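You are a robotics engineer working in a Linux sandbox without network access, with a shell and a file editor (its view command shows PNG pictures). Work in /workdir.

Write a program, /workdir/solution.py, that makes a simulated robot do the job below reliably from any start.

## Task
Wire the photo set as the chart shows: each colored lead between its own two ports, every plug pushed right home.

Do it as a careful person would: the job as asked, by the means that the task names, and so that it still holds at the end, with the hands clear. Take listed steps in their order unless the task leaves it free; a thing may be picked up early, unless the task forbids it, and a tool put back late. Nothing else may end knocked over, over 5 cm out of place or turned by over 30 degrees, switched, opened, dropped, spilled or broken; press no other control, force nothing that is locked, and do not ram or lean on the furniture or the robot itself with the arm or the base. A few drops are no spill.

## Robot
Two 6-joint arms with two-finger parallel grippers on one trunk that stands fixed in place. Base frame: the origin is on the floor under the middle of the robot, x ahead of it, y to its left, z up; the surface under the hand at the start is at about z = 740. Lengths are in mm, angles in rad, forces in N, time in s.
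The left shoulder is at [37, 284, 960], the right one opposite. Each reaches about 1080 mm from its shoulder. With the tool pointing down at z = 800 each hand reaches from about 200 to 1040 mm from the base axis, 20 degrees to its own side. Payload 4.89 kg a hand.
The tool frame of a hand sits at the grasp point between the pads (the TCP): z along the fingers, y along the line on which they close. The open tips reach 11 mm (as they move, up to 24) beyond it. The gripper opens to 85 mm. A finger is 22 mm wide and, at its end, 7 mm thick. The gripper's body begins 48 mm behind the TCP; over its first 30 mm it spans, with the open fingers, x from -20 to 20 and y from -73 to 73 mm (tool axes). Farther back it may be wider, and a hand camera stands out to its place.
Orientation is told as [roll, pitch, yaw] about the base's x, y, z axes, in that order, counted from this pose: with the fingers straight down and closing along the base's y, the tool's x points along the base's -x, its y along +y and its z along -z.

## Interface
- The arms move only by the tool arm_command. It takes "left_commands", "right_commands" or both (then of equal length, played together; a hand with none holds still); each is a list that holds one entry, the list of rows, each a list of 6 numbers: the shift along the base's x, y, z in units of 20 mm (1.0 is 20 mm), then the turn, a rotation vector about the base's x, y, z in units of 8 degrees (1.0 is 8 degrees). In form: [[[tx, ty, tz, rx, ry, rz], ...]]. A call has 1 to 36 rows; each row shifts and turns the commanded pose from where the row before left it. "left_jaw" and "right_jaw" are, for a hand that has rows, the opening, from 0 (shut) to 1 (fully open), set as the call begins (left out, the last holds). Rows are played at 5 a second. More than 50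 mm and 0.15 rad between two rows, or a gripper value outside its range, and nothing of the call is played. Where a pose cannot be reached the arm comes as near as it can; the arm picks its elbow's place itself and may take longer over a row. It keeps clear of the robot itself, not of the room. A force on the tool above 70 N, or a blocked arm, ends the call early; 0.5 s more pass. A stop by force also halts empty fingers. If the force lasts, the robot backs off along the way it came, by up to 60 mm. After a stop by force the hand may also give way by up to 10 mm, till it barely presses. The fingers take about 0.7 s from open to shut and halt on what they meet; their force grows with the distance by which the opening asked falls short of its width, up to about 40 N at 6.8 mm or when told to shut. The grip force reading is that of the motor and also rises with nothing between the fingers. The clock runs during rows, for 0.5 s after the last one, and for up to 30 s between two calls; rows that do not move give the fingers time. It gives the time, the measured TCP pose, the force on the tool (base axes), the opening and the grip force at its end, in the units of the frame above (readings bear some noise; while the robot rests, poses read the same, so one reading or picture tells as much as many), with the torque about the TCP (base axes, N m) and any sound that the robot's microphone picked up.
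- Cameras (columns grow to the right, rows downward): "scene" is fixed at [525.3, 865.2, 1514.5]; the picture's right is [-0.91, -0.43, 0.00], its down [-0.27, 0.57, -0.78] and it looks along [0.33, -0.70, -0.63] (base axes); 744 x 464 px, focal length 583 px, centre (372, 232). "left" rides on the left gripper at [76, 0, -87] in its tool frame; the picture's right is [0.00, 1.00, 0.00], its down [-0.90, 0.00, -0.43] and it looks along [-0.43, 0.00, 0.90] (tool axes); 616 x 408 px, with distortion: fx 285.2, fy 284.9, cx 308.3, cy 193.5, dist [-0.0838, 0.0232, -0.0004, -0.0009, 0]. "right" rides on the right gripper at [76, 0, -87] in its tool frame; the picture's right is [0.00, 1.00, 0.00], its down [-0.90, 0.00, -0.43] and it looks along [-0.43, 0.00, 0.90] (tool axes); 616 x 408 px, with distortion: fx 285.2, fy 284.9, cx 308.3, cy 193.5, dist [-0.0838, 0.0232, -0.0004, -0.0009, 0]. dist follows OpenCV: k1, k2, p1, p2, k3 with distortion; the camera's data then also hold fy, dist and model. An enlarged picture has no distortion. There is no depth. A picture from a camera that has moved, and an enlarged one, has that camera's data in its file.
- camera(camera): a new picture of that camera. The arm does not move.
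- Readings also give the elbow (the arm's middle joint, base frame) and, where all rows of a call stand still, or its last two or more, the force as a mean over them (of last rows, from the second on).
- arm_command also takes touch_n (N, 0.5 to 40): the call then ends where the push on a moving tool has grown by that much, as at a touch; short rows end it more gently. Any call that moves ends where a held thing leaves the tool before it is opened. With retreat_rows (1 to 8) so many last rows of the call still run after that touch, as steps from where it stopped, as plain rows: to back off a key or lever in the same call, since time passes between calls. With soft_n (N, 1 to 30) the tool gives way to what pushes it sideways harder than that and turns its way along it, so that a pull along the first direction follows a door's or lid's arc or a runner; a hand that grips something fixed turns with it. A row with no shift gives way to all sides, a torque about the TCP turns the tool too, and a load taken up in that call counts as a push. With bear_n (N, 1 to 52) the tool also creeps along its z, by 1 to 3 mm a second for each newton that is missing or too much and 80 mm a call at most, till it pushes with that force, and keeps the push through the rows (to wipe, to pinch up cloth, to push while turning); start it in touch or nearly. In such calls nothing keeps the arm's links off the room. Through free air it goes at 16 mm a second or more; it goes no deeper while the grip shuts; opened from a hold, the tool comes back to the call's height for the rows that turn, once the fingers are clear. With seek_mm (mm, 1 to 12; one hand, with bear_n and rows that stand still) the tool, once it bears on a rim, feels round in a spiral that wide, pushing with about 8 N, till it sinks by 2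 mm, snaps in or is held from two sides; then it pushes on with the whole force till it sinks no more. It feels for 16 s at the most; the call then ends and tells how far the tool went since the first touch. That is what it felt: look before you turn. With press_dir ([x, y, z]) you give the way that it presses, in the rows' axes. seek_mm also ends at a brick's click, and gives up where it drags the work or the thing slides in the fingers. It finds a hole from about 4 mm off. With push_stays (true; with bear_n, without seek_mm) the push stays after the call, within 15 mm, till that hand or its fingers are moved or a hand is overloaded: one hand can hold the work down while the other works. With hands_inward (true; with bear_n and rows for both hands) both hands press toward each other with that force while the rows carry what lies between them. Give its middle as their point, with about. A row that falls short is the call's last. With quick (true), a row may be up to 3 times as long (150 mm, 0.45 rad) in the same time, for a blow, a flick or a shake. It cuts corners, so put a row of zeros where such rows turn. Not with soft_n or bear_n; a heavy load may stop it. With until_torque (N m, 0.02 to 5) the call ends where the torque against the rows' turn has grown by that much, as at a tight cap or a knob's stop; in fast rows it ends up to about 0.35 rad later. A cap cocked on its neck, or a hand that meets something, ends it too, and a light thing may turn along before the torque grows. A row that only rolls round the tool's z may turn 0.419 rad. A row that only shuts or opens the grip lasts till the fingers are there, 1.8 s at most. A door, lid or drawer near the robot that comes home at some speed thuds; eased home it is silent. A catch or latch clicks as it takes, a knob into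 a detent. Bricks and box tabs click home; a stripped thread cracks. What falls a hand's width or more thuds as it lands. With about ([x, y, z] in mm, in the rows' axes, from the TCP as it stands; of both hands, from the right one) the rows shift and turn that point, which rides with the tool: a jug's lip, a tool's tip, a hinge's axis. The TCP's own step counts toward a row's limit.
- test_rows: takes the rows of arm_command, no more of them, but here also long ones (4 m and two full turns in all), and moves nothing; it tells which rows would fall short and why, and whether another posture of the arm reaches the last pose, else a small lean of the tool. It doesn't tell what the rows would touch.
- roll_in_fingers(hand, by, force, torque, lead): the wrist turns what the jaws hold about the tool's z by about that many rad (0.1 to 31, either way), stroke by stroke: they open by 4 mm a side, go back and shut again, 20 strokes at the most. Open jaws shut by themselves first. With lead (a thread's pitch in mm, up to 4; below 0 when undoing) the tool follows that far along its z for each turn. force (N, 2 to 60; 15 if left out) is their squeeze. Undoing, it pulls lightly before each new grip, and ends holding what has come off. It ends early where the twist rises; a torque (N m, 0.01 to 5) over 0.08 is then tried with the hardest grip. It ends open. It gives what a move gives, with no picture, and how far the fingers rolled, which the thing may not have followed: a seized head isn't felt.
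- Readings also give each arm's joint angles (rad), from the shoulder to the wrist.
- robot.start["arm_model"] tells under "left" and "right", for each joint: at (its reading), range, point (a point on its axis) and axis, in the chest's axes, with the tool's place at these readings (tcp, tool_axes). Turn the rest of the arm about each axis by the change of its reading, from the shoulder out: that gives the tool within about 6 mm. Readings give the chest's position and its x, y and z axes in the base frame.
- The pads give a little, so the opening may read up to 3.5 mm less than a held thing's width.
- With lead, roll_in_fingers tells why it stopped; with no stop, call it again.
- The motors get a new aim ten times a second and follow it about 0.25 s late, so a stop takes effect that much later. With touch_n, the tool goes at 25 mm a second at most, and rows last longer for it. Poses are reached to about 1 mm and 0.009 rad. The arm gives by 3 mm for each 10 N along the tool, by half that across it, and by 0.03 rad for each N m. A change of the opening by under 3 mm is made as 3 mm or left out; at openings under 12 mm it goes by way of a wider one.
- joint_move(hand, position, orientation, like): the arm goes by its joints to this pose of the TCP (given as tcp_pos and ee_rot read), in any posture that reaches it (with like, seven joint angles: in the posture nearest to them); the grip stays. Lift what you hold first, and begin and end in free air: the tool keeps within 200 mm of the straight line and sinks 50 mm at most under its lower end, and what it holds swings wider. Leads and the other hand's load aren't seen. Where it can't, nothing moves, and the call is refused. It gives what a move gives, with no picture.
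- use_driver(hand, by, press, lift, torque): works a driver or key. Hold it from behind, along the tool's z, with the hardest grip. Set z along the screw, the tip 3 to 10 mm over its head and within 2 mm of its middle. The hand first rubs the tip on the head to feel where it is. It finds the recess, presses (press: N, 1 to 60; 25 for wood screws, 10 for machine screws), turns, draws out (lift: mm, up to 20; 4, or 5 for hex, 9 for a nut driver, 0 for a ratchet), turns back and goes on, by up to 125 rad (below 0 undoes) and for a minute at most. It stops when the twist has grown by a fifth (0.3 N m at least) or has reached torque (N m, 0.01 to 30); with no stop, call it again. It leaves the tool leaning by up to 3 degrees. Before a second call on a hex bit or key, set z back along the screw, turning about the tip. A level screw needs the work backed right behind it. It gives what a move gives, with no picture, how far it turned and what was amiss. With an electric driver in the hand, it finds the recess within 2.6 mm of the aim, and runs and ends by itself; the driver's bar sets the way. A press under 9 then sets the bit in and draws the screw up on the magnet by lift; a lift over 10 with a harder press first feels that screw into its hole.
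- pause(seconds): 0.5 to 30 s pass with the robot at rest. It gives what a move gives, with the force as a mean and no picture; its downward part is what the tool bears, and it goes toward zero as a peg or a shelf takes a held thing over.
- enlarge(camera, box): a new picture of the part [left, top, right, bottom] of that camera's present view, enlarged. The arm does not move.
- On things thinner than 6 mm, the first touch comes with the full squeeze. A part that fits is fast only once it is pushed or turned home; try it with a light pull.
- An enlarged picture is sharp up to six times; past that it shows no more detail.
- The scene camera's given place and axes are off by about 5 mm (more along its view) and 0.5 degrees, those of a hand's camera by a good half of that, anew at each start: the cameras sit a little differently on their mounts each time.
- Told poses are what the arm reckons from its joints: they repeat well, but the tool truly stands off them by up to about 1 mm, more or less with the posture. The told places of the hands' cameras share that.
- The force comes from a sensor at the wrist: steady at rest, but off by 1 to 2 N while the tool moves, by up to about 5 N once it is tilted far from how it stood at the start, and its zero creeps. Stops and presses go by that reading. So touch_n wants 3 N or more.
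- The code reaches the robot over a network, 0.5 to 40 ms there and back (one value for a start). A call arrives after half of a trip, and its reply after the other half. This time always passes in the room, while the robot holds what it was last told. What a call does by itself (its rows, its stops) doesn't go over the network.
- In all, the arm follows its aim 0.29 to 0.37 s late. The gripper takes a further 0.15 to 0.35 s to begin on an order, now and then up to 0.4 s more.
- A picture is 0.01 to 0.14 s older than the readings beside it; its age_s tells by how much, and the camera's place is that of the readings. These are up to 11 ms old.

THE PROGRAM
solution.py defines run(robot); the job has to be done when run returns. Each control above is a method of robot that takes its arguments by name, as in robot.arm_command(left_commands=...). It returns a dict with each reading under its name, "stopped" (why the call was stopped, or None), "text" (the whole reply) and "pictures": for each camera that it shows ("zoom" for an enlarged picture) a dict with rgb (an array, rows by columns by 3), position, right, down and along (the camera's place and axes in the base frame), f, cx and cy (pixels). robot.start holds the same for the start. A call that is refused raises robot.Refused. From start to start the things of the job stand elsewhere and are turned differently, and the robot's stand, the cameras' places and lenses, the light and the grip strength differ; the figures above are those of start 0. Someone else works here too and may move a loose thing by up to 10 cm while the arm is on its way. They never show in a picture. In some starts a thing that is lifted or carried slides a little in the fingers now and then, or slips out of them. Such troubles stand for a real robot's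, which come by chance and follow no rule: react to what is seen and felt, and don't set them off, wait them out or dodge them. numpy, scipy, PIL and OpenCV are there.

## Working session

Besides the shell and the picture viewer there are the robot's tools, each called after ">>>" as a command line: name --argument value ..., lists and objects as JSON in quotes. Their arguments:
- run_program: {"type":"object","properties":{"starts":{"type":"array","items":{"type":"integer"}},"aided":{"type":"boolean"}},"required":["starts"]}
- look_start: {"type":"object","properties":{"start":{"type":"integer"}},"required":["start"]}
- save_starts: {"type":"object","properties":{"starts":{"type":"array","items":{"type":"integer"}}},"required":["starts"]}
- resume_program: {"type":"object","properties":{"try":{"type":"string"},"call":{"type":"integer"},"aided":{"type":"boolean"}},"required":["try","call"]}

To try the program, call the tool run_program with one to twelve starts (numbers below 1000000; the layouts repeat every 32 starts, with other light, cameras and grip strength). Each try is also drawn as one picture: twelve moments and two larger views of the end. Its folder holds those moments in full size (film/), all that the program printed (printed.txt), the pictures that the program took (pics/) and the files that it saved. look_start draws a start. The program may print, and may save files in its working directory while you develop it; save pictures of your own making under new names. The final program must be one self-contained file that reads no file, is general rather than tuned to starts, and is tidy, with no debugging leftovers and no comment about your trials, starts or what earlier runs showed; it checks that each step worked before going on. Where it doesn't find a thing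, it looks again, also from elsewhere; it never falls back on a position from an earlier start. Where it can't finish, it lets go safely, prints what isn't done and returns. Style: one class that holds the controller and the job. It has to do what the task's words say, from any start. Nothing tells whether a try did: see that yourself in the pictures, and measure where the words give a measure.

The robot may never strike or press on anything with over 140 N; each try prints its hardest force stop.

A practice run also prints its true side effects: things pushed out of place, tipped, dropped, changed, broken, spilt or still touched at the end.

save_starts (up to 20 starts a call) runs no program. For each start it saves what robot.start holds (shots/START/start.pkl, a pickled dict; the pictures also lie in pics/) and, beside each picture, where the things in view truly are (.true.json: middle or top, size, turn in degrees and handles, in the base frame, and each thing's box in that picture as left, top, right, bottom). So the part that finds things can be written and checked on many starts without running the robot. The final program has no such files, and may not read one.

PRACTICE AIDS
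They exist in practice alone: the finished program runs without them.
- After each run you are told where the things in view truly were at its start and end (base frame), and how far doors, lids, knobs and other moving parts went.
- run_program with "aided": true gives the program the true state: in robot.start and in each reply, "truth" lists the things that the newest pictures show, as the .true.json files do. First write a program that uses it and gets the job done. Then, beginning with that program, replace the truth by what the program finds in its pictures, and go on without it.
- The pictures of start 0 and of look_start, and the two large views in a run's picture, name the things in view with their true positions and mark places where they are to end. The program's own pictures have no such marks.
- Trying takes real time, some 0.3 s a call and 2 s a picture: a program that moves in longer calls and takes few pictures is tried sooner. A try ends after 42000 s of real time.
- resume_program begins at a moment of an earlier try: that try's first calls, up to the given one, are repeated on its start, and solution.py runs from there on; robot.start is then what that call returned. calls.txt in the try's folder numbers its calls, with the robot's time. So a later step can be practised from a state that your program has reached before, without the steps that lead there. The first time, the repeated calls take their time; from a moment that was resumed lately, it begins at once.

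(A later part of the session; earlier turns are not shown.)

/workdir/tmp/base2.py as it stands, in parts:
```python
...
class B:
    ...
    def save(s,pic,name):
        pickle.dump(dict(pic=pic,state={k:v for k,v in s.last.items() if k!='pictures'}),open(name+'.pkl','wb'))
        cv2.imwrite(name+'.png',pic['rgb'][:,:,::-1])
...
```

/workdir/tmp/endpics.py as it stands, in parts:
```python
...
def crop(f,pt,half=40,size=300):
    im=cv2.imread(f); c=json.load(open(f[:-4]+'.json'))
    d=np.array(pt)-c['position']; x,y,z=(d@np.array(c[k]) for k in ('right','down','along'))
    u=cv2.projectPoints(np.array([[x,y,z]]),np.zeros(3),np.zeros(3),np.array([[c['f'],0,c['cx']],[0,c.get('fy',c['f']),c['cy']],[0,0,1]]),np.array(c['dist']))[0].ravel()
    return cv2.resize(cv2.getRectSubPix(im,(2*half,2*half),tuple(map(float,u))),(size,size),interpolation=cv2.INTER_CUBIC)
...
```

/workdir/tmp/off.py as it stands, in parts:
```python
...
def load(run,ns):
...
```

```bash
cd /workdir && ls shots | tr '\n' ' ' && echo && ls shots/0 shots/0/pics && python3 -c "
import json
d=json.load(open('shots/0/pics/000_scene.true.json'))
print(json.dumps(d)[:2500])
"; sed -n 140,520p solution.py
```

```text
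0 1 10 1002 11 12 13 14 15 16 17 18 19 2 20 21 22 23 24 25 26 27 28 29 3 30 31 32 322 33 34 4 5 6 66 7 8 9 
shots/0:
pics
start.pkl

shots/0/pics:
000_left.json
000_left.png
000_left.true.json
000_right.json
000_right.png
000_right.true.json
000_scene.json
000_scene.png
000_scene.true.json
{"time_s": 0.0, "things": [{"name": "yellow lead", "centre": [821.0, 275.0, 742.0], "corners": [[833.0, 167.0, 746.0], [849.0, 360.0, 742.0], [814.0, 363.0, 742.0], [779.0, 175.0, 746.0]], "top_z": 746.0, "box": [329, 293, 414, 379]}, {"name": "yellow plug", "centre": [775.0, 147.0, 746.0], "size": [13.0, 13.0, 40.0], "yaw": 172.0, "tilt": 90, "foot_top_z": [740.0, 753.0], "box": [412, 289, 428, 307]}, {"name": "yellow plug", "centre": [829.0, 139.0, 746.0], "size": [13.0, 13.0, 40.0], "yaw": 172.0, "tilt": 90, "foot_top_z": [740.0, 753.0], "box": [387, 277, 403, 295]}, {"name": "green lead", "centre": [724.0, 285.0, 742.0], "corners": [[737.0, 177.0, 746.0], [758.0, 364.0, 742.0], [714.0, 368.0, 742.0], [683.0, 184.0, 746.0]], "top_z": 746.0, "box": [379, 313, 464, 404]}, {"name": "green plug", "centre": [679.0, 156.0, 746.0], "size": [13.0, 13.0, 40.0], "yaw": 172.0, "tilt": 90, "foot_top_z": [740.0, 753.0], "box": [461, 308, 476, 327]}, {"name": "green plug", "centre": [733.0, 149.0, 746.0], "size": [13.0, 13.0, 40.0], "yaw": 172.0, "tilt": 90, "foot_top_z": [740.0, 753.0], "box": [434, 296, 449, 315]}, {"name": "red lead", "centre": [665.0, -322.0, 742.0], "corners": [[671.0, -410.0, 742.0], [702.0, -220.0, 746.0], [649.0, -214.0, 746.0], [637.0, -404.0, 742.0]], "top_z": 746.0, "box": [514, 161, 563, 206]}, {"name": "red plug", "centre": [652.0, -187.0, 746.0], "size": [18.0, 13.0, 39.0], "yaw": -6.0, "tilt": 90, "foot_top_z": [740.0, 753.0], "box": [527, 205, 540, 219]}, {"name":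 "red plug", "centre": [705.0, -193.0, 746.0], "size": [18.0, 13.0, 39.0], "yaw": -6.0, "tilt": 90, "foot_top_z": [740.0, 753.0], "box": [503, 197, 516, 211]}, {"name": "blue lead", "centre": [817.0, -377.0, 742.0], "corners": [[834.0, -462.0, 742.0], [848.0, -272.0, 746.0], [794.0, -270.0, 746.0], [794.0, -463.0, 742.0]], "top_z": 746.0, "box": [460, 137, 505, 177]}, {"name": "blue plug", "centre": [795.0, -242.0, 746.0], "size": [13.0, 13.0, 40.0], "yaw": -2.0, "tilt": 90, "foot_top_z": [740.0, 753.0], "box": [473, 176, 482, 189]}, {"name": "blue plug", "centre": [849.0, -244.0, 746.0], "size": [13.0, 13.0, 40.0], "yaw": -2.0, "tilt": 90, "foot_top_z": [740.0, 753.0], "box": [451, 170, 461, 183]}]}
    def call(self, name, **arguments):
        try:
            reply = getattr(self.robot, name)(**arguments)
        except self.robot.Refused as refusal:
            raise RuntimeError(f"{name} was refused: {refusal}") from refusal
        self.state = {**self.state, **reply}
        return reply

    def pose(self, hand):
        axes = Rotation.from_euler("xyz", self.state[hand + "_ee_rot"]).as_matrix() @ TOOL_DOWN
        return np.array(self.state[hand + "_tcp_pos"], float), axes

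    def opening(self, hand):
        return self.state[hand + "_grip_width"]

    # ------------------------------------------------------------------ the arms

    def read_arm(self, hand):
        """The arm's joints as they stand at the start, in the base frame."""
        model = self.robot.start["arm_model"][hand]
        chest, chest_axes = np.array(self.state["chest position"]), np.array(self.state["chest axes"])
        at, limits, points, lines = (np.array(model[key], float)[MOVING_JOINTS]
                                     for key in ("at", "range", "point", "axis"))
        points, lines = chest + points @ chest_axes, np.array([unit(line) for line in lines @ chest_axes])
        limits = limits + (0.06, -0.06)
        limits[2, 0], limits[4] = 0.25, (0.3, np.pi - 0.3)
        return SimpleNamespace(
            at=at, limits=limits, points=points, lines=lines, tcp=chest + model["tcp"] @ chest_axes,
            axes=Rotation.from_matrix((model["tool_axes"] @ chest_axes).T).as_matrix(),
            wrist=points[5] + lines[5] * ((points[4] - points[5]) @ lines[5]))

    def forward(self, hand, joints):
        """For rows of joint angles: the tool's places, its axes and the places of the joints."""
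        arm = self.arms[hand]
        axes, shift, points = np.tile(np.eye(3), (len(joints), 1, 1)), 0, []
        for point, line, angles in zip(arm.points, arm.lines, (joints - arm.at).T):
            points.append(axes @ point + shift)
            step = turn(line * angles[:, None])
            shift, axes = shift + rotate(axes, point - step @ point), axes @ step
        points.insert(5, axes @ arm.wrist + shift)
        return axes @ arm.tcp + shift, axes @ arm.axes, np.stack(points, axis=1)

    def inverse(self, hand, places, axes):
        """Joint angles for rows of tool poses, in the posture that the arm starts in, and which exist."""
        arm = self.arms[hand]
        (pan, lift, bend, pitch, swing, roll), points = arm.lines, arm.points
        change = axes @ arm.axes.T
        wrist = places + change @ (arm.wrist - arm.tcp) - points[0]
        home = arm.wrist - points[0]
        aside = home @ lift
        ahead = np.sqrt(np.maximum(np.sum(np.cross(wrist, pan) ** 2, axis=1) - aside ** 2, 1))
        outward = unit(home - aside * lift - (home @ pan) * pan)
        panned = angle_about(pan, ahead[:, None] * outward + aside * lift, wrist)
        undo = turn(-pan * panned[:, None])
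        wrist, change = points[0] + rotate(undo, wrist), undo @ change
        pitched = angle_about(lift, np.cross(lift, roll), np.cross(lift, change @ roll))
        link = turn(lift * pitched[:, None])
        change = np.swapaxes(link, 1, 2) @ change
        swung = angle_about(swing, roll, change @ roll)
        rolled = angle_about(roll, swing, turn(-swing * swung[:, None]) @ change @ swing)
        span = wrist - link @ (arm.wrist - points[3]) - points[1]
        upper, fore = points[2] - points[1], points[3] - points[2]
        a, b, c = (np.linalg.norm(np.cross(v, lift), axis=-1) for v in (upper, fore, span))
        bent = np.arccos(np.clip((c * c - a * a - b * b) / (2 * a * b), -1, 1)) - angle_about(bend, upper, fore)
        lifted = angle_about(lift, upper + turn(bend * bent[:, None]) @ fore, span)
        joints = arm.at + np.column_stack(
            [panned, lifted, bent, (pitched - lifted - bent * (bend @ lift)) * (pitch @ lift), swung, rolled])
        middle = arm.limits.mean(axis=1)
        joints = middle + (joints - middle + np.pi) % (2 * np.pi) - np.pi
        return joints, np.all((joints > arm.limits[:, 0]) & (joints < arm.limits[:, 1]), axis=1)

    def joints(self, hand):
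        return np.array(self.state[hand + "_joint angles"], float)[MOVING_JOINTS]

    # ------------------------------------------------------------------ keeping clear

    @staticmethod
    def finger_tip(opening):
        return FINGER_HEEL[2] - 13 * (opening / FULL_OPENING) ** 2.3

    def gripper_balls(self, opening):
        """The gripper as balls (x, y, z, radius) in the tool's frame; the pads' come first."""
        half, tip = opening / 2, self.finger_tip(opening)
        pad = [(x, half + 3.7, tip - back, 4) for x in (-7.5, 0, 7.5) for back in (3.5, 11, 19)]
        pad += [(x, half + 8.5, tip - back, 5.5) for x in (-4, 4) for back in (6, 15)]
        finger = [(-5, half + 5, tip - 26, 9), (5, half + 5, tip - 26, 9), (0, half + 13, tip - 43, 16),
                  (0, half + 18, tip - 57, 20), (0, half / 2 + 32, -50, 22), (0, 48, -69, 24),
                  (0, 20, -72, 29), (0, 12, -97, 38)]
        body = [(0, 0, -128, 49), (80, 0, -97, 26), (55, 0, -112, 20), (-42, 0, -100, 24)]
        mirror = np.array([(1, 1, 1, 1), (1, -1, 1, 1)])[:, None]
        return np.vstack([*(pad * mirror), *(finger * mirror), body])

    def balls(self, hand, joints, opening, plug=None):
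        """Gripper, arm and held plug as balls in the base frame, for rows of joint angles."""
        places, axes, points = self.forward(hand, joints)
        tool = self.gripper_balls(opening)
        if plug is not None:
            tool = np.vstack([tool, [(*(plug.centre + plug.axes[:, 0] * ahead), radius)
                                     for ahead, radius in ((21, 4), (8, 8), (-8, 8))]])
        links = np.stack([points[:, i] + share * (points[:, i + 1] - points[:, i]) for i, share, _ in ARM_BALLS], 1)
        centres = np.concatenate([places[:, None] + tool[:, :3] @ np.swapaxes(axes, 1, 2), links], axis=1)
        return centres, np.r_[tool[:, 3], [radius for *_, radius in ARM_BALLS]]

    def clearance(self, hand, joints, opening, plug=None, ignore=(), working=False):
        """The least gap to everything known, for rows of joint angles.

        Ports and loose plugs in ignore don't count. For a hand at work, the surface
        under the pads doesn't count either, since they are meant to come close to it.
        """
        centres, radii = self.balls(hand, joints, opening, plug)
        other, other_radii = self.balls(OTHER[hand], self.joints(OTHER[hand])[None], self.opening(OTHER[hand]))
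        things = [(*centre, radius + 15) for centre, radius in zip(other[0], other_radii) if radius > 15]
        things = [] if working else things
        things += [(*(loose.centre + loose.axes[:, 0] * ahead), radius + loose.size[0] / 2 - 6.5)
                   for plugs in self.loose.values() for loose in plugs if all(loose is not each for each in ignore)
                   for ahead, radius in ((20, 3), (9, 7.5), (0, 7.5), (-9, 7.5), (-19, 4))]
        gaps = np.full(centres.shape[:2], 1000.0)
        for *centre, radius in things:
            gaps = np.minimum(gaps, np.linalg.norm(centres - centre, axis=-1) - radius)
        if self.origin is None:
            return (np.minimum(gaps, centres[..., 2] - TABLE_Z - 160) - radii).min(axis=1)
        boxes = [(TABLE_FRONT, 1000, -1000, 1000, 0), *FURNITURE]
        for port in set(self.wired | self.standing) - {each for each in ignore if isinstance(each, str)}:
            x, y = PORTS[port]
            boxes.append((x - 9, x + 9, y - 8, y + 8, BOX_HEIGHT + PLUG_BODY))
            boxes.append((x - 3, x + 3, y - 3, y + 3, BOX_HEIGHT + 55))
        for box, gap in zip(boxes, self.gap_to(boxes, centres)):
            spared = working & (radii < 10) & (centres[..., 2] - radii > self.origin[2] + box[4])
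            gaps = np.minimum(gaps, np.where(spared, 1000, gap))
        return (gaps - radii).min(axis=1)

    def gap_to(self, boxes, points):
        """For each box on the table, the signed distance of the points from it."""
        x, y, z = np.moveaxis(self.in_set(points), -1, 0)
        gaps = []
        for near, far, right, left, top in boxes:
            dx, dy, dz = np.maximum(near - x, x - far), np.maximum(right - y, y - left), z - top
            outside = np.sqrt(np.maximum(dx, 0) ** 2 + np.maximum(dy, 0) ** 2 + np.maximum(dz, 0) ** 2)
            gaps.append(outside + np.minimum(np.maximum(np.maximum(dx, dy), dz), 0))
        return np.array(gaps)

    def tangle(self, hand, joints, opening, plug):
        """How much other leads' cords are in the way of hand and plug, from 0 to 3, for rows of joint angles."""
        cords = np.vstack([cord[:, :3] for colour, cord in self.cords.items() if colour != plug.colour])
        if not len(cords):
            return np.zeros(len(joints))
        centres, radii = self.balls(hand, joints, opening, plug)
        depth = radii + CORD_THICKNESS - cKDTree(cords).query(centres, distance_upper_bound=60)[0]
        return np.minimum(0.4 * np.clip(depth / 5, 0, 1).sum(axis=1), 3)

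    # ------------------------------------------------------------------ moving

    @staticmethod
    def line(start, goal, shares):
        """Poses at these shares of the straight way between two poses."""
        return (start[0] + shares[:, None] * (goal[0] - start[0]),
                turn(shares[:, None] * turn_between(start[1], goal[1])) @ start[1])

    def route(self, hand, start, goal, opening, plug=None, direct=False):
        """A way between two poses that the arm can follow clear of everything, or None.

        It leads up, across over the cords and down, and never pulls a half wired lead taut.
        """
        ends, exists = self.inverse(hand, np.array([start[0], goal[0]]), np.array([start[1], goal[1]]))
        if not exists[1]:
            return None
        margin = min(15.0, self.clearance(hand, ends, opening, plug).min() - 1)
        anchors = [self.ports[port] + UP * PLUG_BODY for port in (WIRING[plug.colour] if plug else ())
                   if port in self.wired]
        time = np.linspace(0, 1, 321)
        ramp = np.clip(np.minimum(time, 1 - time) / 0.2, 0, 1)
        levels = [(CRUISE_HEIGHT + more, wait) for more in (0, 50, 110, 180, 240, -40) for wait in (0.2, 0.08, 0)]
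        for level, wait in [(0, 0)] * direct + levels + [(0, 0)]:
            shares = np.clip((time - wait) / (1 - 2 * wait), 0, 1)
            straight = self.line(start, goal, shares)
            swung = self.forward(hand, ends[0] + shares[:, None] * (ends[1] - ends[0]))
            drift = np.outer(1 - shares, start[0] - swung[0][0]) + np.outer(shares, goal[0] - swung[0][-1])
            heights = straight[0][:, 2] + ramp * np.maximum(TABLE_Z + level - straight[0][:, 2], 0)
            for places, axes in (straight, (straight[0], swung[1]), (swung[0] + drift, swung[1])):
                places = np.column_stack([places[:, :2], heights])
                joints, exists = self.inverse(hand, places[::5], axes[::5])
                pull = [np.linalg.norm(places - anchor, axis=1) for anchor in anchors]
                if (exists[2:].all() and np.abs(np.diff(joints, axis=0)).max() < 0.3
                        and all(each.max() < max(CORD_REACH, each[0] + 10) for each in pull)
                        and self.clearance(hand, joints, opening, plug).min() >= margin):
                    return places, axes
        return None

    def play(self, hand, places, axes, stride=40.0, **options):
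        """Follow a finely sampled way, in rows of about stride mm. Tells why it stopped, if it did.

        The force reading drifts as the tool tilts, so a way that is felt goes in short calls.
        """
        effort = np.maximum(np.linalg.norm(np.diff(places, axis=0), axis=1) / stride,
                            np.linalg.norm(turn_between(axes[:-1], axes[1:]), axis=1) / 0.11)
        kept = 1 + np.flatnonzero(np.diff(np.floor(np.cumsum(effort)), append=np.inf))
        place, tool = self.pose(hand)
        places, axes = np.vstack([place, places[kept]]), np.concatenate([[tool], axes[kept]])
        rows = np.column_stack([np.diff(places, axis=0) / 20, turn_between(axes[:-1], axes[1:]) / np.radians(8)])
        for part in np.array_split(rows, 1 + len(rows) // (11 if "touch_n" in options else 36)):
            if self.call("arm_command", **{hand + "_commands": [part.tolist()]}, **options)["stopped"]:
                return self.state["stopped"]
        place, tool = self.pose(hand)
        if np.linalg.norm(place - places[-1]) > 8 or np.linalg.norm(turn_between(tool, axes[-1])) > 0.06:
            return "it fell short"
        return None

    def slide(self, hand, place, axes=None, **options):
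        """Move straight. Tells why it stopped, if it did."""
        start = self.pose(hand)
        goal = place, start[1] if axes is None else axes
        return self.play(hand, *self.line(start, goal, np.linspace(0, 1, 201)), **options)

    def travel(self, hand, goal, opening=None, direct=False):
        """Go to a pose by a clear way, opening the jaws so far as it begins.

        Among the cords the hand goes slowly and feels; if it is held up, it goes back the way it came.
        """
        way = self.route(hand, self.pose(hand), goal, max(self.opening(hand), opening or 0), self.held[hand], direct)
        if way is None:
            raise RuntimeError(f"no clear way for the {hand} hand")
        places, axes = way
        options = {} if opening is None else {hand + "_jaw": opening / FULL_OPENING}
        if self.held[hand] or places[:, 2].min() < TABLE_Z + CRUISE_HEIGHT + 10:
            options["touch_n"] = 10
        stopped = self.play(hand, places, axes, **options)
        if stopped:
            place, tool = self.pose(hand)
            off = np.linalg.norm(places - place, axis=1) + 100 * np.linalg.norm(turn_between(axes, tool), axis=1)
            reached = max(np.argmin(off), 1)
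            self.play(hand, places[reached::-1], axes[reached::-1], touch_n=35)
            raise RuntimeError(f"the {hand} hand did not arrive: {stopped}")

    def withdraw(self, hand):
        """Turn the empty hand upright and lift it over the set, so that a cord on it slides off.

        If a cord holds it back, it turns upright first, low down, and then to other sides.
        """
        place, tool = self.pose(hand)
        if place[2] > TABLE_Z + CRUISE_HEIGHT + 10:
            return
        upright = turn(unit(np.cross(tool[:, 2], -UP) + 1e-9) * np.arccos(np.clip(-tool[2, 2], -1, 1))) @ tool
        tops = np.r_[place[:2], TABLE_Z + FREE_HEIGHT] - np.outer(np.arange(20, 300, 30), unit(place * (1, 1, 0)))
        for swing, first_rise in ((0, 0), (0, 15), (1.2, 25), (-1.2, 25), (2.4, 40), (-2.4, 40)):
            axes = turn(UP * swing) @ upright
            top = tops[np.argmax(self.inverse(hand, tops + 20 * UP, np.tile(axes, (len(tops), 1, 1)))[1])]
            try:
                if first_rise:
                    self.travel(hand, (np.r_[top[:2], place[2] + first_rise], axes), direct=True)
                return self.travel(hand, (top, axes), direct=True)
            except RuntimeError:
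                continue
        raise RuntimeError(f"the {hand} hand is caught")

    def hold_still(self, hand, rows, **options):
        return self.call("arm_command", **{hand + "_commands": [[[0.0] * 6] * rows]}, **options)

    def set_jaws(self, hand, opening):
        self.hold_still(hand, 4, **{hand + "_jaw": opening / FULL_OPENING})

    def park(self, hand):
        """Take the hand out of the way, to its own side."""
        place = np.array([520.0, 430.0 * SIDE[hand], 1020.0])
        if np.linalg.norm(self.pose(hand)[0] - place) > 20:
            self.withdraw(hand)
            self.travel(hand, (place, TOOL_DOWN))

    # ------------------------------------------------------------------ pictures

    def make_view(self, camera, picture):
        """A picture with its camera's data and with where the grippers stood."""
        view = SimpleNamespace(
            camera=camera, rgb=picture["rgb"], told_at=np.array(picture["position"], float),
            told_axes=np.column_stack([picture["right"], picture["down"], picture["along"]]),
            matrix=np.array([[picture["f"], 0, picture["cx"] - 0.5],
                             [0, picture.get("fy", picture["f"]), picture["cy"] - 0.5], [0, 0, 1]]),
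            dist=np.array(picture.get("dist", np.zeros(5)), float), masks=None,
            grippers=[(*self.pose(hand), self.opening(hand)) for hand in HANDS])
        self.place_view(view, self.mount[camera])
        return view

    @staticmethod
    def place_view(view, mount):
        view.at = view.told_at + view.told_axes @ mount[:3]
        view.axes = view.told_axes @ turn(mount[3:])

    def take(self, camera):
        self.call("camera", camera=camera)
        view = self.make_view(camera, self.state["pictures"][camera])
        pixels = view.rgb[::3, ::3].reshape(-1, 3).astype(float)
        bright = pixels.max(axis=1)
        grey = (pixels.min(axis=1) > 0.67 * bright) & (bright >= np.median(bright))
        if grey.mean() > 0.05:
            self.white[camera] = np.median(pixels[grey], axis=0)
        view.white = self.white[camera]
        return view

    @staticmethod
    def project(view, points):
        local = (np.asarray(points, float) - view.at) @ view.axes
        depth = np.maximum(local[..., 2], 1.0)
        x, y = (np.clip(local[..., i] / depth, -2, 2) for i in (0, 1))
        k1, k2, p1, p2, k3 = view.dist
        r = x * x + y * y
        gain = 1 + r * (k1 + r * (k2 + r * k3))
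        bent = np.stack([x * gain + 2 * p1 * x * y + p2 * (r + 2 * x * x),
                         y * gain + p1 * (r + 2 * y * y) + 2 * p2 * x * y], axis=-1)
        return bent * view.matrix.diagonal()[:2] + view.matrix[:2, 2]

    @staticmethod
    def rays(view, pixels):
        flat = cv2.undistortPoints(np.reshape(pixels, (-1, 1, 2)).astype(float), view.matrix, view.dist)[:, 0]
        return np.column_stack([flat, np.ones(len(flat))]) @ view.axes.T

    def sample(self, view, image, points, outside=0.0):
        """The image's values where the points (rows by columns by 3) show in the view."""
        pixels = self.project(view, points).astype(np.float32)
        return cv2.remap(image, pixels[..., 0], pixels[..., 1], cv2.INTER_LINEAR, borderValue=outside)

    def masks(self, view):
        """How much each pixel is of each lead's colour; notes also what another colour or a gripper may hide."""
        if view.masks is None:
            rgb = cv2.GaussianBlur(view.rgb.astype(np.float32), (0, 0), 0.6) / view.white.astype(np.float32)
            hue, saturation, value = cv2.split(cv2.cvtColor(rgb, cv2.COLOR_RGB2HSV))
            coloured = np.clip(saturation * value / 0.04 - 1, 0, 1)
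            view.masks, view.foreign = {}, {}
            for colour, (middle, width, full) in COLOURS.items():
                off = np.abs((hue - middle + 180) % 360 - 180) - width
                pure = np.clip((saturation / full - 0.3) / 0.45, 0, 1)
                view.masks[colour] = np.clip(0.5 - off / 3, 0, 1) * coloured * pure
                view.foreign[colour] = cv2.dilate((off > 5) * (saturation > 0.3) * coloured, np.ones((3, 3)))
            hidden = np.zeros(hue.shape, np.uint8)
            for tcp, axes, opening in view.grippers:
                for block in self.gripper_blocks(opening):
                    points = tcp + block @ axes.T
                    if np.all((points - view.at) @ view.axes[:, 2] > 5):
                        cv2.fillConvexPoly(hidden, cv2.convexHull(self.project(view, points).astype(np.int32)), 1)
            view.hidden = hidden.astype(np.float32)
        return view.masks

    def gripper_blocks(self, opening):
        """The gripper as convex blocks in the tool's frame, a little oversize."""
        half, tip = opening / 2, self.finger_tip(opening) + 1.5
        blocks = [corners((-22, -48, -105), (22, 48, -46))]
        for side in ((1, 1, 1), (1, -1, 1)):
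            knuckle = corners((-16, half, tip - 50), (16, half + 36, tip - 38))
            blocks.append(corners((-12.5, half, tip - 40), (12.5, half + 9, tip)) * side)
            blocks.append(np.vstack([corners((-9, half + 7, tip - 20), (9, half + 14, tip - 6)), knuckle]) * side)
            blocks.append(np.vstack([knuckle, corners((-21, 5, -85), (21, 72, -60))]) * side)
        return blocks

    # ------------------------------------------------------------------ finding the ports

    def find_holes(self, view):
        """Solid dark spots in a bright surround, as points at the height of the boxes' tops."""
        step, start = 0.5, np.array([600.0, -480.0])
        x, y = np.meshgrid(np.arange(900) * step + start[0], np.arange(2000) * step + start[1], indexing="ij")
        top = np.stack([x, y, np.full_like(x, TABLE_Z + BOX_HEIGHT)], axis=-1)
        grey = self.sample(view, view.rgb.max(axis=2).astype(np.float32), top)
        around = cv2.morphologyEx(grey, cv2.MORPH_CLOSE, np.ones((25, 25), np.uint8))
        count, labels, stats, _ = cv2.connectedComponentsWithStats(
            ((grey < 0.6 * around) & (around > 50)).astype(np.uint8))
        holes = []
        for label in range(1, count):
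            left, first, width, height, area = stats[label]
            if not 15 < area * step ** 2 < 130 or max(width, height) * step > 19 or min(left, first) < 6:
                continue
            window = np.s_[first - 6:first + height + 6, left - 6:left + width + 6]
            spot = (labels[window] == label).astype(np.uint8)
            near = cv2.dilate(spot, np.ones((7, 7), np.uint8)) > 0
            ring = grey[window][(cv2.dilate(spot, np.ones((13, 13), np.uint8)) > 0) & ~near]
            white = np.median(ring)
            weight = np.clip(0.85 - grey[window] / max(white, 1), 0, 0.45) * near
            solid = area > 0.9 * cv2.contourArea(cv2.convexHull(np.argwhere(spot)))
            if solid and np.percentile(ring, 5) > 0.8 * white and weight.any():
                holes.append(start + step * (np.array(ndimage.center_of_mass(weight)) + (first - 6, left - 6)))
        return np.reshape(holes, (-1, 2))

    def match_ports(self, view):
        """Which port each hole of the view is, by their pattern: port number -> point."""
        holes = self.find_holes(view) @ (1, 1j)
```

View /workdir/start0/pics/000_scene.png

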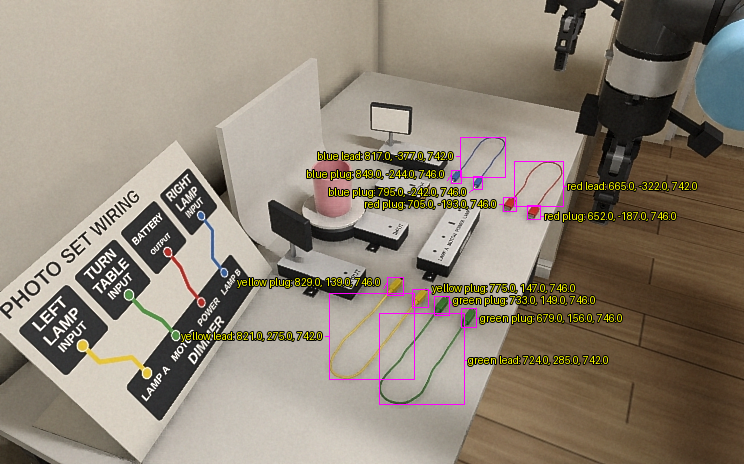

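```bash
cd /workdir && python3 - <<'E'
from PIL import Image, ImageDraw
W,H=248,232
im=Image.new('RGB',(W*8,H*4))
for s in range(32):
    p=Image.open(f'shots/{s}/pics/000_scene.png').convert('RGB')
    c=p.crop((0,100,390,464)).resize((W,H),Image.LANCZOS)
    ImageDraw.Draw(c).text((3,3),str(s),fill=(255,0,255))
    im.paste(c,((s%8)*W,(s//8)*H))
im.save('tmp/charts.png')
E
sed -n 820,1317p solution.py
```

```text
                if self.calibrate(sightings) < 0.6:
                    return
        raise RuntimeError("the ports were not found")

    def open_ports(self, colour):
        return [port for port in WIRING[colour] if port not in self.wired]

    @staticmethod
    def side_of(colour):
        return np.sign(sum(PORTS[port][1] for port in WIRING[colour]))

    def find_lead(self, colour):
        """Look for the lead's loose plugs and the cords around, first on its own side, then elsewhere."""
        self.loose = {each: [] for each in WIRING}
        self.cords = {each: np.zeros((0, 4)) for each in WIRING}
        standing = [plug for plug in self.standing.values() if plug.colour == colour]
        for x, y in ((-10, 180), (20, 0), (60, 340), (-110, 340), (-20, -190), (-20, -380)):
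            y *= self.side_of(colour)
            hand = "left" if y + self.side_of(colour) > 0 else "right"
            target = self.origin + self.set_axes @ (x, y, 0)
            views = self.look(hand, target, PLUG_STANCES)
            for plug in sorted(self.find_plugs(views, colour), key=lambda plug: -plug.centre[0])[:1]:
                views += self.look(hand, plug.centre, CLOSE_STANCES)
            for each in WIRING:
                self.cords[each] = np.vstack([self.cords[each], self.find_cord(views, each)])
                if self.open_ports(each) and not self.loose[each]:
                    self.loose[each] = [plug for plug in self.find_plugs(views, each)
                                        if np.linalg.norm(plug.centre - target) < 260]
            if self.loose[colour] or standing:
                return

    def check_ports(self):
        """See which ports hold a plug, and whether it is home. What seems amiss is looked at again."""
        for colours in (("yellow", "green"), ("red", "blue")):
            hand = "left" if self.side_of(colours[0]) > 0 else "right"
            ports = {port: colour for colour in colours for port in WIRING[colour]}
            views = self.look(hand, np.mean([self.ports[port] for port in ports], axis=0) + 15 * UP, CHECK_STANCES)
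            for port, colour in ports.items():
                plug = self.fit_standing_plug(views, colour, port)
                if port in self.wired and (plug is None or plug.proud > 2.5):
                    again = self.look(hand, self.ports[port] + 15 * UP, CHECK_STANCES[::-1], count=4)
                    plug = self.fit_standing_plug(again, colour, port)
                    if len(again) > 1 and (plug is None or plug.proud > 3.5):
                        del self.wired[port]
                self.standing.pop(port, None)
                if plug is not None and port not in self.wired:
                    self.standing[port] = plug

    # ------------------------------------------------------------------ choosing hand, hold and lean

    @staticmethod
    def in_hand(colour, size, slant, camera, shift=(0, 0, 0)):
        """A plug as it lies in the tool's frame when so held by its sides.

        Unshifted, the finger tips end just above the plug's underside and just behind its front.
        """
        sin, cos = np.sin(np.radians(slant)), np.cos(np.radians(slant))
        axes = np.array([(camera * sin, 0, camera * cos), (0, -camera, 0), (cos, 0, -sin)])
        tips = (FINGER_HEEL * [(1, 1, 1), (-1, 1, 1)]) @ axes
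        tcp = np.array([PLUG_BODY / 2 - 3 - tips[:, 0].max(), 0, 1.5 - size[1] / 2 - tips[:, 2].min()]) + shift
        return SimpleNamespace(colour=colour, size=size, axes=axes, centre=-axes @ tcp)

    @staticmethod
    def tool_pose(held, centre, axes):
        """The tool's pose that puts the held plug at this centre, with these axes."""
        tool = axes @ held.axes.T
        return centre - tool @ held.centre, tool

    def seat_pose(self, held, port, lean):
        """The tool's pose with the held plug home in the port and the hand leaning toward that side."""
        axes = axes_along(-UP, self.set_axes @ heading(lean))
        return self.tool_pose(held, self.ports[port] + UP * PLUG_BODY / 2, axes)

    def pose_costs(self, hand, held, poses, rise, back, opening, ignore):
        """How awkward each working pose is, with its way up and back: infinite where it can't be."""
        places, axes = (np.array(part) for part in zip(*poses))
        gaps, strain, tangle = [], 0, 0
        for shift in (0, rise / 3 * UP, rise * UP, -back * axes[:, :, 2]):
            joints, exists = self.inverse(hand, places + shift, axes)
            gaps.append(np.where(exists, self.clearance(hand, joints, opening, ignore=ignore, working=True), -1))
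            stretched, wound = np.maximum(0.6 - joints[:, 2], 0), np.maximum(np.abs(joints[:, 5]) - 2.7, 0)
            strain = np.maximum(strain, 4 * stretched + 2 * wound)
            tangle = np.maximum(tangle, self.tangle(hand, joints, opening, held))
        gaps = np.min(gaps, axis=0)
        return np.where(gaps > 0.5, strain + tangle + np.maximum(10 - gaps, 0) / 4, np.inf)

    def seats(self, hand, held, port):
        """The ways to set the held plug in the port, as cost and lean.

        A flat plug has to match its slot, and the hand should lean away from the lead's wired end.
        """
        leans = np.arange(48) * np.pi / 24
        if held.size[0] != held.size[1]:
            leans = leans[12::24] if held.size[0] > held.size[1] else leans[::24]
        poses = [self.seat_pose(held, port, lean) for lean in leans]
        costs = self.pose_costs(hand, held, poses, 40, 40, held.size[0] + 12, [port])
        joints = self.inverse(hand, *(np.array(part) for part in zip(*poses)))[0]
        costs[self.forward(hand, joints)[2][:, 3, 2] < self.origin[2] + WRIST_ROOM] = np.inf
        for other in set(WIRING[held.colour]) & set(self.wired):
            toward = unit(np.subtract(PORTS[other], PORTS[port]))
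            costs += [2.5 * max(0, 0.3 + heading(lean)[:2] @ toward) for lean in leans]
        return [(cost + self.failures[port, hand, round(lean * 2)], lean)
                for cost, lean in zip(costs, leans) if np.isfinite(cost)]

    def grasps(self, plug, holds, shifts):
        """The ways that either hand can take the plug: by any faces if it is upright, else by its sides."""
        if abs(plug.axes[2, 0]) > 0.8:
            faces = [(plug.size[::-1] if quarter % 2 else plug.size, turn((quarter * np.pi / 2, 0, 0)))
                     for quarter in range(4)]
        else:
            faces = [(plug.size, plug.axes.T @ axes_along(plug.axes[:, 0], UP))]
        for size, spin in faces:
            kinds = [(slant, camera, cost + np.linalg.norm(shift) / 6,
                      self.in_hand(plug.colour, size, slant, camera, shift))
                     for slant, camera, cost in holds for shift in shifts]
            poses = [self.tool_pose(held, plug.centre, plug.axes @ spin) for *_, held in kinds]
            for hand in HANDS:
                for play, extra in ((18, 0), (11, 0.8), (7, 2)):
                    opening, back = size[0] + play, 60 if plug.port else 0
                    costs = self.pose_costs(hand, kinds[0][3], poses, 60, back, opening, [plug, plug.port])
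                    for (slant, camera, cost, held), pose, awkward in zip(kinds, poses, costs):
                        key = plug.colour, hand, slant, camera
                        cost += extra + awkward + self.failures[key] + 0.5 * (SIDE[hand] != self.side_of(plug.colour))
                        if np.isfinite(cost):
                            yield SimpleNamespace(hand=hand, plug=plug, spin=spin, held=held, pose=pose, key=key,
                                                  opening=opening, cost=cost)

    def plan(self, plug, port):
        """The least awkward way to take the plug to the port, as grasp and lean, or None."""
        options, seats = [], {}
        for grasp in self.grasps(plug, HOLDS, [(0, 0, 0)]):
            key = grasp.key, grasp.held.size
            if key not in seats:
                seats[key] = self.seats(grasp.hand, grasp.held, port)
            ahead = (plug.axes @ grasp.spin)[:, 2 if plug.port else 0]
            for cost, lean in seats[key]:
                twist = np.arccos(self.set_axes @ heading(lean) @ ahead * 0.999)
                options.append((cost + grasp.cost + 0.4 * twist, grasp, lean))
        tried = set()
        for cost, grasp, lean in sorted(options, key=lambda option: option[0]):
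            key = grasp.key, grasp.held.size, round(lean)
            if key not in tried and len(tried) < 12:
                tried.add(key)
                self.park(OTHER[grasp.hand])
                seat = self.seat_pose(grasp.held, port, lean)
                lifted, over = (grasp.pose[0] + 60 * UP, grasp.pose[1]), (seat[0] + 40 * UP, seat[1])
                if self.route(grasp.hand, lifted, over, grasp.held.size[0], grasp.held):
                    return grasp, lean
        return None

    # ------------------------------------------------------------------ one plug

    def look_closely(self, hand, plug):
        """The plug's centre and axes as the hand's camera shows them from just above."""
        patches = self.patches([self.take(hand)], plug.colour, plug.centre, 36)
        if not patches:
            raise RuntimeError("the plug is no longer there")
        centre, axes, spread = plug.centre, plug.axes, (2, 2, 1, 0.05, 0.05, 0.1)
        if plug.port:
            spread = (3, 0.4, 0.4, 0.05, 0.02, 0.02)
        elif plug.flat:
            centre, axes = np.r_[centre[:2], self.origin[2] + plug.size[1] / 2], axes_along(axes[:, 0] * (1, 1, 0), UP)
            spread = (4, 4, 0.05, 0.005, 0.005, 0.15)
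        seen = self.fit_plug(patches, plug.size, centre, axes, spread)
        if seen.fit < 0.5 or np.linalg.norm(seen.centre - plug.centre) > 10:
            raise RuntimeError("the plug has moved")
        return seen

    def pick(self, grasp):
        """Take the plug, or the bit of cord, and lift it."""
        hand, plug, (place, tool) = grasp.hand, grasp.plug, grasp.pose
        is_plug = plug.size[0] > CORD_THICKNESS
        away = -tool[:, 2] if plug.port else UP
        self.misses += 1
        self.park(OTHER[hand])
        self.travel(hand, (place + 60 * away, tool), grasp.opening)
        if is_plug:
            seen = self.look_closely(hand, plug)
            place, tool = self.tool_pose(grasp.held, seen.centre, seen.axes @ grasp.spin)
        if self.slide(hand, place + 20 * away, tool, touch_n=8) or self.slide(hand, place, stride=3, touch_n=5):
            if np.linalg.norm(self.pose(hand)[0] - place) > 4:
                raise RuntimeError("something is in the fingers' way")
            self.slide(hand, self.pose(hand)[0] + away)
        short = (self.pose(hand)[0] - place) @ tool * (1, 0, 1)
        self.set_jaws(hand, 0)
        self.loose[plug.colour] = [each for each in self.loose[plug.colour] if each is not plug]
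        width = self.opening(hand)
        if is_plug and not PLUG_THICKNESS - 2 < width < 24:
            raise RuntimeError("the fingers did not close on the plug")
        self.held[hand] = SimpleNamespace(**{**vars(grasp.held), "centre": grasp.held.centre - short})
        if plug.port:
            del self.standing[plug.port]
            self.pull_out(hand, plug.port)
        if self.slide(hand, place + 60 * UP, touch_n=12):
            self.slide(hand, place + 15 * UP, touch_n=35)
            raise RuntimeError("the lead is caught")
        self.check_hold(hand)
        if plug.size[0] != plug.size[1] and abs(self.opening(hand) - grasp.held.size[0]) > 2:
            raise RuntimeError("the flat plug lies askew in the fingers")
        self.misses = 0

    def pull_out(self, hand, port):
        clear = self.pose(hand)[0] + 30 * UP
        if all(self.slide(hand, clear, stride=3, touch_n=pull) for pull in (35, 15)):
            self.let_go(hand, 40)
            raise RuntimeError(f"the plug does not come out of {port}")

    def check_hold(self, hand):
        if self.opening(hand) < min(self.held[hand].size) - 4.5:
            self.held[hand] = None
            raise RuntimeError("the plug slipped out of the fingers")

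    def nudge(self, hand, step, rows=1):
        """Shift (mm) and turn (rad) the hand's aim, and let it settle. Gives the reply and the force."""
        row = step / np.repeat([20, np.radians(8)], 3) / rows
        reply = self.call("arm_command", **{hand + "_commands": [[row.tolist()] * rows + [[0.0] * 6] * 2]})
        return reply, np.array(reply[hand + "_contact_force"])

    def press(self, hand, seat, unloaded, limit, entered):
        """Press the held plug straight down, step by step, till it snaps in, sticks or the limit is reached.

        The arm gives and the wrist bends under the load, so each step also takes out the sideways
        force and the tilt. Tells whether the plug snapped, and how far it sank under the load.
        """
        start, tool = self.pose(hand)
        sent, step, snapped_at, touched_at, sunk = np.zeros(6), np.zeros(6), None, None, 0.0
        for _ in range(20):
            step[2] = -2.5 if sunk and force[2] > limit - 8 else -4
            sent += step
            reply, force = self.nudge(hand, step)
            (place, axes), force = self.pose(hand), force - unloaded
            if snapped_at is None and "snap" in reply.get("heard", ""):
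                snapped_at = force[2]
            if touched_at is None and force[2] > 1.5:
                touched_at = place[2]
            sunk = 0.0 if touched_at is None else touched_at - place[2]
            if snapped_at is None:
                done = (force[2] > 20 and sunk < 0.8 and not entered) or place[2] < seat[2] - 7
            else:
                done = force[2] > max(snapped_at + 8, 20)
            if done or force[2] > limit or reply["stopped"] or np.linalg.norm((place - start)[:2]) > 6:
                break
            step = np.r_[np.clip(0.3 * force[:2], -2, 2), 0, 0.9 * turn_between(axes, tool)]
        if not reply["stopped"]:
            self.nudge(hand, np.r_[place - start, turn_between(tool, axes)] - sent, rows=3)
        return snapped_at is not None, sunk

    def feel_for_hole(self, hand, tool):
        """From the rim, feel round till the pin sinks in, and set the tool's axes right. Tells whether it sank."""
        held, before = self.held[hand], self.pose(hand)[0]
        reply = self.hold_still(hand, 3, bear_n=8, seek_mm=5, press_dir=[0, 0, -1])
        place, axes = self.pose(hand)
        if not reply["stopped"] or place[2] > before[2] - 1.5:
            return False
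        pin = held.centre + (PLUG_BODY / 2 + PLUG_PIN) * held.axes[:, 0]
        return not self.slide(hand, place + (axes - tool) @ pin + UP, tool)

    def check_foot(self, hand, port):
        """Look at the foot of the plug in the port; if another lead's cord is caught there, pull the plug out."""
        view = self.take(hand)
        foot = self.ports[port] + np.array([[radius * heading(angle) + UP * CORD_THICKNESS / 2
                                             for angle in np.arange(24) * np.pi / 12] for radius in (4, 6, 8, 10)])
        for colour, mask in self.masks(view).items():
            if colour != self.held[hand].colour and self.sample(view, mask, foot).mean() > 0.12:
                self.failures["caught", colour] += 1
                self.pull_out(hand, port)
                raise RuntimeError(f"the {colour} cord was caught under the plug in {port}")

    def insert(self, hand, port, lean):
        """Carry the held plug to the port and push it home.

        If it stands on the rim, the hand feels for the hole; if it jams part way in,
        the fingers open for a moment so that it can right itself.
        """
        held = self.held[hand]
        seat, tool = self.seat_pose(held, port, lean)
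        self.travel(hand, (seat + 40 * UP, tool))
        self.check_hold(hand)
        unloaded = self.nudge(hand, np.zeros(6))[1]
        stopped = self.slide(hand, seat + (PLUG_PIN + 3) * UP, touch_n=5)
        if stopped and self.pose(hand)[0][2] > seat[2] + PLUG_PIN + 10:
            raise RuntimeError(f"something lies over {port}")
        entered = False
        for limit in (32, 36, 42):
            snapped, sunk = self.press(hand, seat, unloaded, limit, entered)
            self.check_foot(hand, port)
            if snapped:
                self.wired[port] = held.colour
                return self.let_go(hand, 40)
            if not entered and sunk < 2:
                if not self.feel_for_hole(hand, tool):
                    break
            elif self.pose(hand)[0][2] < seat[2] - 2:
                break
            elif entered or sunk > 4:
                self.set_jaws(hand, self.opening(hand) + 5)
                self.set_jaws(hand, 0)
            entered = True
        raise RuntimeError(f"the plug did not go into {port}")

    def let_go(self, hand, back):
        """Open the fingers, draw them back off the plug and rise."""
        self.set_jaws(hand, self.opening(hand) + 12)
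        self.held[hand] = None
        place, tool = self.pose(hand)
        self.slide(hand, place - back * tool[:, 2] + (40 - back) * UP, touch_n=8)
        self.withdraw(hand)

    def lay_down(self, hand, afresh=False):
        """Lay the held plug flat on the nearest free spot from which it is easy to take.

        The first plug of a lead stays behind its fellow, as crossed ends would curl the cord.
        Afresh, the whole lead is first hung from the plug and then lowered in an open loop.
        """
        held, (place, tool) = self.held[hand], self.pose(hand)
        side, easy = self.side_of(held.colour), self.in_hand(held.colour, held.size, *HOLDS[0][:2])
        others = [plug.centre for plugs in self.loose.values() for plug in plugs]
        fellows = [plug.centre for plug in self.loose[held.colour] if len(self.open_ports(held.colour)) == 2]
        if afresh:
            place, fellows = self.origin + self.set_axes @ (30, 240 * side, 0), []
        costs, poses, next_poses = [], [], []
        for x in range(-105, 50, 30):
            for y in range(120, 370, 40):
                centre = self.origin + self.set_axes @ (x, y * side, max(held.size[1] / 2 + 1, 8))
                cost = sum(max(0, 65 - np.linalg.norm(centre - other)) / 10 for other in others)
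                cost += sum(3 * (centre[0] < fellow[0] + 20) for fellow in fellows)
                cost += np.linalg.norm((centre - place)[:2]) / (30 if afresh else 120)
                for angle in np.arange(18) * np.pi / 9:
                    poses.append(self.tool_pose(held, centre, axes_along(heading(angle), UP)))
                    next_poses.append(self.tool_pose(easy, centre, axes_along(heading(angle), UP)))
                    twist = np.linalg.norm(turn_between(tool, poses[-1][1]))
                    costs.append(cost + 0.8 * twist + 0.5 * side * np.sin(angle))
        costs = costs + self.pose_costs(hand, held, poses, 60, 0, held.size[0] + 12, ())
        costs += np.minimum(self.pose_costs(hand, easy, next_poses, 60, 0, held.size[0] + 30, ()), 4)
        loop = [(-90, 0, HANGING_HEIGHT), (-90, 20, HANGING_HEIGHT - 110), (-45, 170, 200)]
        stops = (loop if afresh else []) + [(0, 0, 60)]
        for number in np.argsort(costs)[:15]:
            place, tool = poses[number]
            way = [self.pose(hand)] + [(place + self.set_axes @ (x, y * side, z), tool) for x, y, z in stops]
            if np.isfinite(costs[number]) and all(self.route(hand, start, goal, held.size[0], held, afresh)
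                                                  for start, goal in zip(way, way[1:])):
                for goal in way[1:]:
                    self.travel(hand, goal, direct=afresh)
                return self.set_down(hand)
        raise RuntimeError("no place to lay the plug down")

    def set_down(self, hand):
        """Lower what the hand holds till it touches, and let go."""
        held, (place, tool) = self.held[hand], self.pose(hand)
        drop = (place + tool @ held.centre)[2] - self.origin[2] - held.size[1] / 2 - 1
        if drop < 15 or not self.slide(hand, place - (drop - 15) * UP, touch_n=5):
            self.slide(hand, place - drop * UP, stride=3, touch_n=5)
        self.let_go(hand, 0)

    def steep_grasps(self, plugs):
        shifts = [(along, 0, up) for along in (0, -8, 7) for up in (0, 4)]
        return [grasp for plug in plugs for grasp in self.grasps(plug, STEEP_HOLDS, shifts)]

    def cord_grasps(self, colour, plugs):
        """The ways to take the cord near one of these plugs or, without any, far from the lead's wired end."""
        anchors = [self.ports[port] + UP * PLUG_BODY for port in WIRING[colour] if port in self.wired]
        for handle in self.cord_handles(colour):
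            off = min((abs(np.linalg.norm(handle.centre - plug.centre) - 55) for plug in plugs), default=60)
            low = handle.centre[2] < self.origin[2] + BOX_HEIGHT + 10
            if low and off < 90 and all(np.linalg.norm(handle.centre - anchor) > 70 for anchor in anchors):
                for grasp in self.grasps(handle, CORD_HOLDS, [(0, 0, -0.5 if handle.flat else -5)]):
                    grasp.cost += 3.5 + off / 30
                    yield grasp

    def shift_lead(self, colour, plugs):
        """Bring a plug that is awkward to take, or can't be seen, into the open.

        It is taken by its body, or else by its cord, or else drawn out by the lead's other plug.
        """
        grasps = self.steep_grasps(plugs)
        for grasp in grasps:
            grasp.cost += 3 * max(self.misses - 1, 0) + 5 * (grasp.plug.fit < 0.8 and self.misses > 0)
        if plugs and min((grasp.cost for grasp in grasps), default=np.inf) > 4.5:
            grasps += self.cord_grasps(colour, plugs)
        afresh = not grasps or self.misses > 2
        if afresh:
            self.misses = 0
            self.unwire(*WIRING[colour])
            ends = [plug for plug in self.loose[colour] + list(self.standing.values())
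                    if plug.colour == colour and all(plug is not stuck for stuck in plugs)]
            grasps = self.steep_grasps(ends) or grasps or list(self.cord_grasps(colour, plugs))
        if not grasps:
            raise RuntimeError(f"the {colour} lead can't be reached")
        grasp = min(grasps, key=lambda grasp: grasp.cost)
        self.failures[grasp.key] += 1
        self.pick(grasp)
        self.lay_down(grasp.hand, afresh)

    def unwire(self, *ports):
        """Count the plugs in these ports as merely standing there, to be taken again."""
        if [self.wired.pop(port) for port in ports if port in self.wired]:
            self.check_ports()

    def free_hand(self, hand):
        """After a step that failed: get the hand empty and off the table."""
        if self.held[hand] is not None:
            if self.pose(hand)[0][2] < self.origin[2] + BOX_HEIGHT + 45:
                self.slide(hand, self.pose(hand)[0] + 40 * UP, touch_n=30)
            if self.attempt(self.check_hold, hand):
                self.attempt(self.lay_down, hand)
        if self.held[hand] is not None:
            self.set_down(hand)
        elif self.pose(hand)[0][2] < self.origin[2] + CRUISE_HEIGHT:
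            if self.opening(hand) < 24:
                self.set_jaws(hand, self.opening(hand) + 10)
            self.slide(hand, self.pose(hand)[0] + 30 * UP, touch_n=8)
            self.withdraw(hand)

    # ------------------------------------------------------------------ the job

    def regrip_needed(self, plug, port):
        """Whether no hand can bring the flat plug into the port, holding it as it can be taken off the table."""
        return plug.size[0] > plug.size[1] and not any(
            self.seats(hand, self.in_hand(plug.colour, plug.size, slant, camera), port)
            for hand in HANDS for slant, camera, _ in HOLDS)

    def next_plug(self, colour):
        """Look for the lead's plug to take next. Gives it in a list, which is empty if none is seen."""
        self.find_lead(colour)
        standing = [plug for plug in self.standing.values() if plug.colour == colour]
        return (standing or sorted(self.loose[colour], key=lambda plug: -plug.centre[0]))[:1]

    def clear_away(self, colour):
        """Lay aside a lead whose cord keeps getting under another's plug; it is wired again later."""
        self.failures["caught", colour] = 0
        self.unwire(WIRING[colour][1])
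        self.shift_lead(colour, self.next_plug(colour))

    def wire_plug(self, colour):
        """One step toward the lead's next open port: as a rule, a plug taken there and pushed home.

        A flat plug that needs another hold for its far port goes by way of the lead's near port.
        """
        for other in WIRING:
            if self.failures["caught", other] > 1:
                return self.clear_away(other)
        plugs, port, (far, near) = self.next_plug(colour), self.open_ports(colour)[0], WIRING[colour]
        if not plugs:
            return self.shift_lead(colour, plugs)
        by_way = port == far and not plugs[0].port and self.regrip_needed(plugs[0], far)
        if by_way:
            port = near
        if port not in self.wired:
            plan = self.plan(plugs[0], port)
            awkward = plan and (self.misses or plan[0].cost > 2.7 + 3 * self.failures["shift", port])
            if plan is None or (awkward and not plugs[0].port):
                self.failures["shift", port] += 1
                return self.shift_lead(colour, plugs)
            grasp, lean = plan
            choices = [grasp.key, (port, grasp.hand, round(lean * 2))]
            self.failures.update(choices)
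            self.pick(grasp)
            self.insert(grasp.hand, port, lean)
            self.failures.subtract(choices)
        if by_way:
            self.unwire(near)

    def attempt(self, step, *arguments):
        """Whether the step worked; if not, tells why."""
        try:
            step(*arguments)
        except (RuntimeError, ValueError) as trouble:
            print(f"{step.__name__}: {trouble}")
            return False
        return True

    def wire_lead(self, colour):
        self.misses = 0
        for _ in range(10):
            if self.open_ports(colour) and not self.attempt(self.wire_plug, colour):
                for hand in HANDS:
                    self.attempt(self.free_hand, hand)
                self.attempt(self.check_ports)

    def wire_set(self):
        """Wire lead after lead, and go round again for what the last look finds undone."""
        for _ in range(3):
            for colour in WIRING:
                self.wire_lead(colour)
            if self.attempt(self.check_ports) and len(self.wired) == len(PORTS):
                return

    def run(self):
        if self.attempt(self.find_set):
            self.wire_set()
        for hand in HANDS:
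            self.attempt(self.park, hand)
        undone = [port for port in PORTS if port not in self.wired]
        print("Not done, no plug is home in: " + ", ".join(undone) if undone else "All eight plugs are home.")


def run(robot):
    Wirer(robot).run()
```

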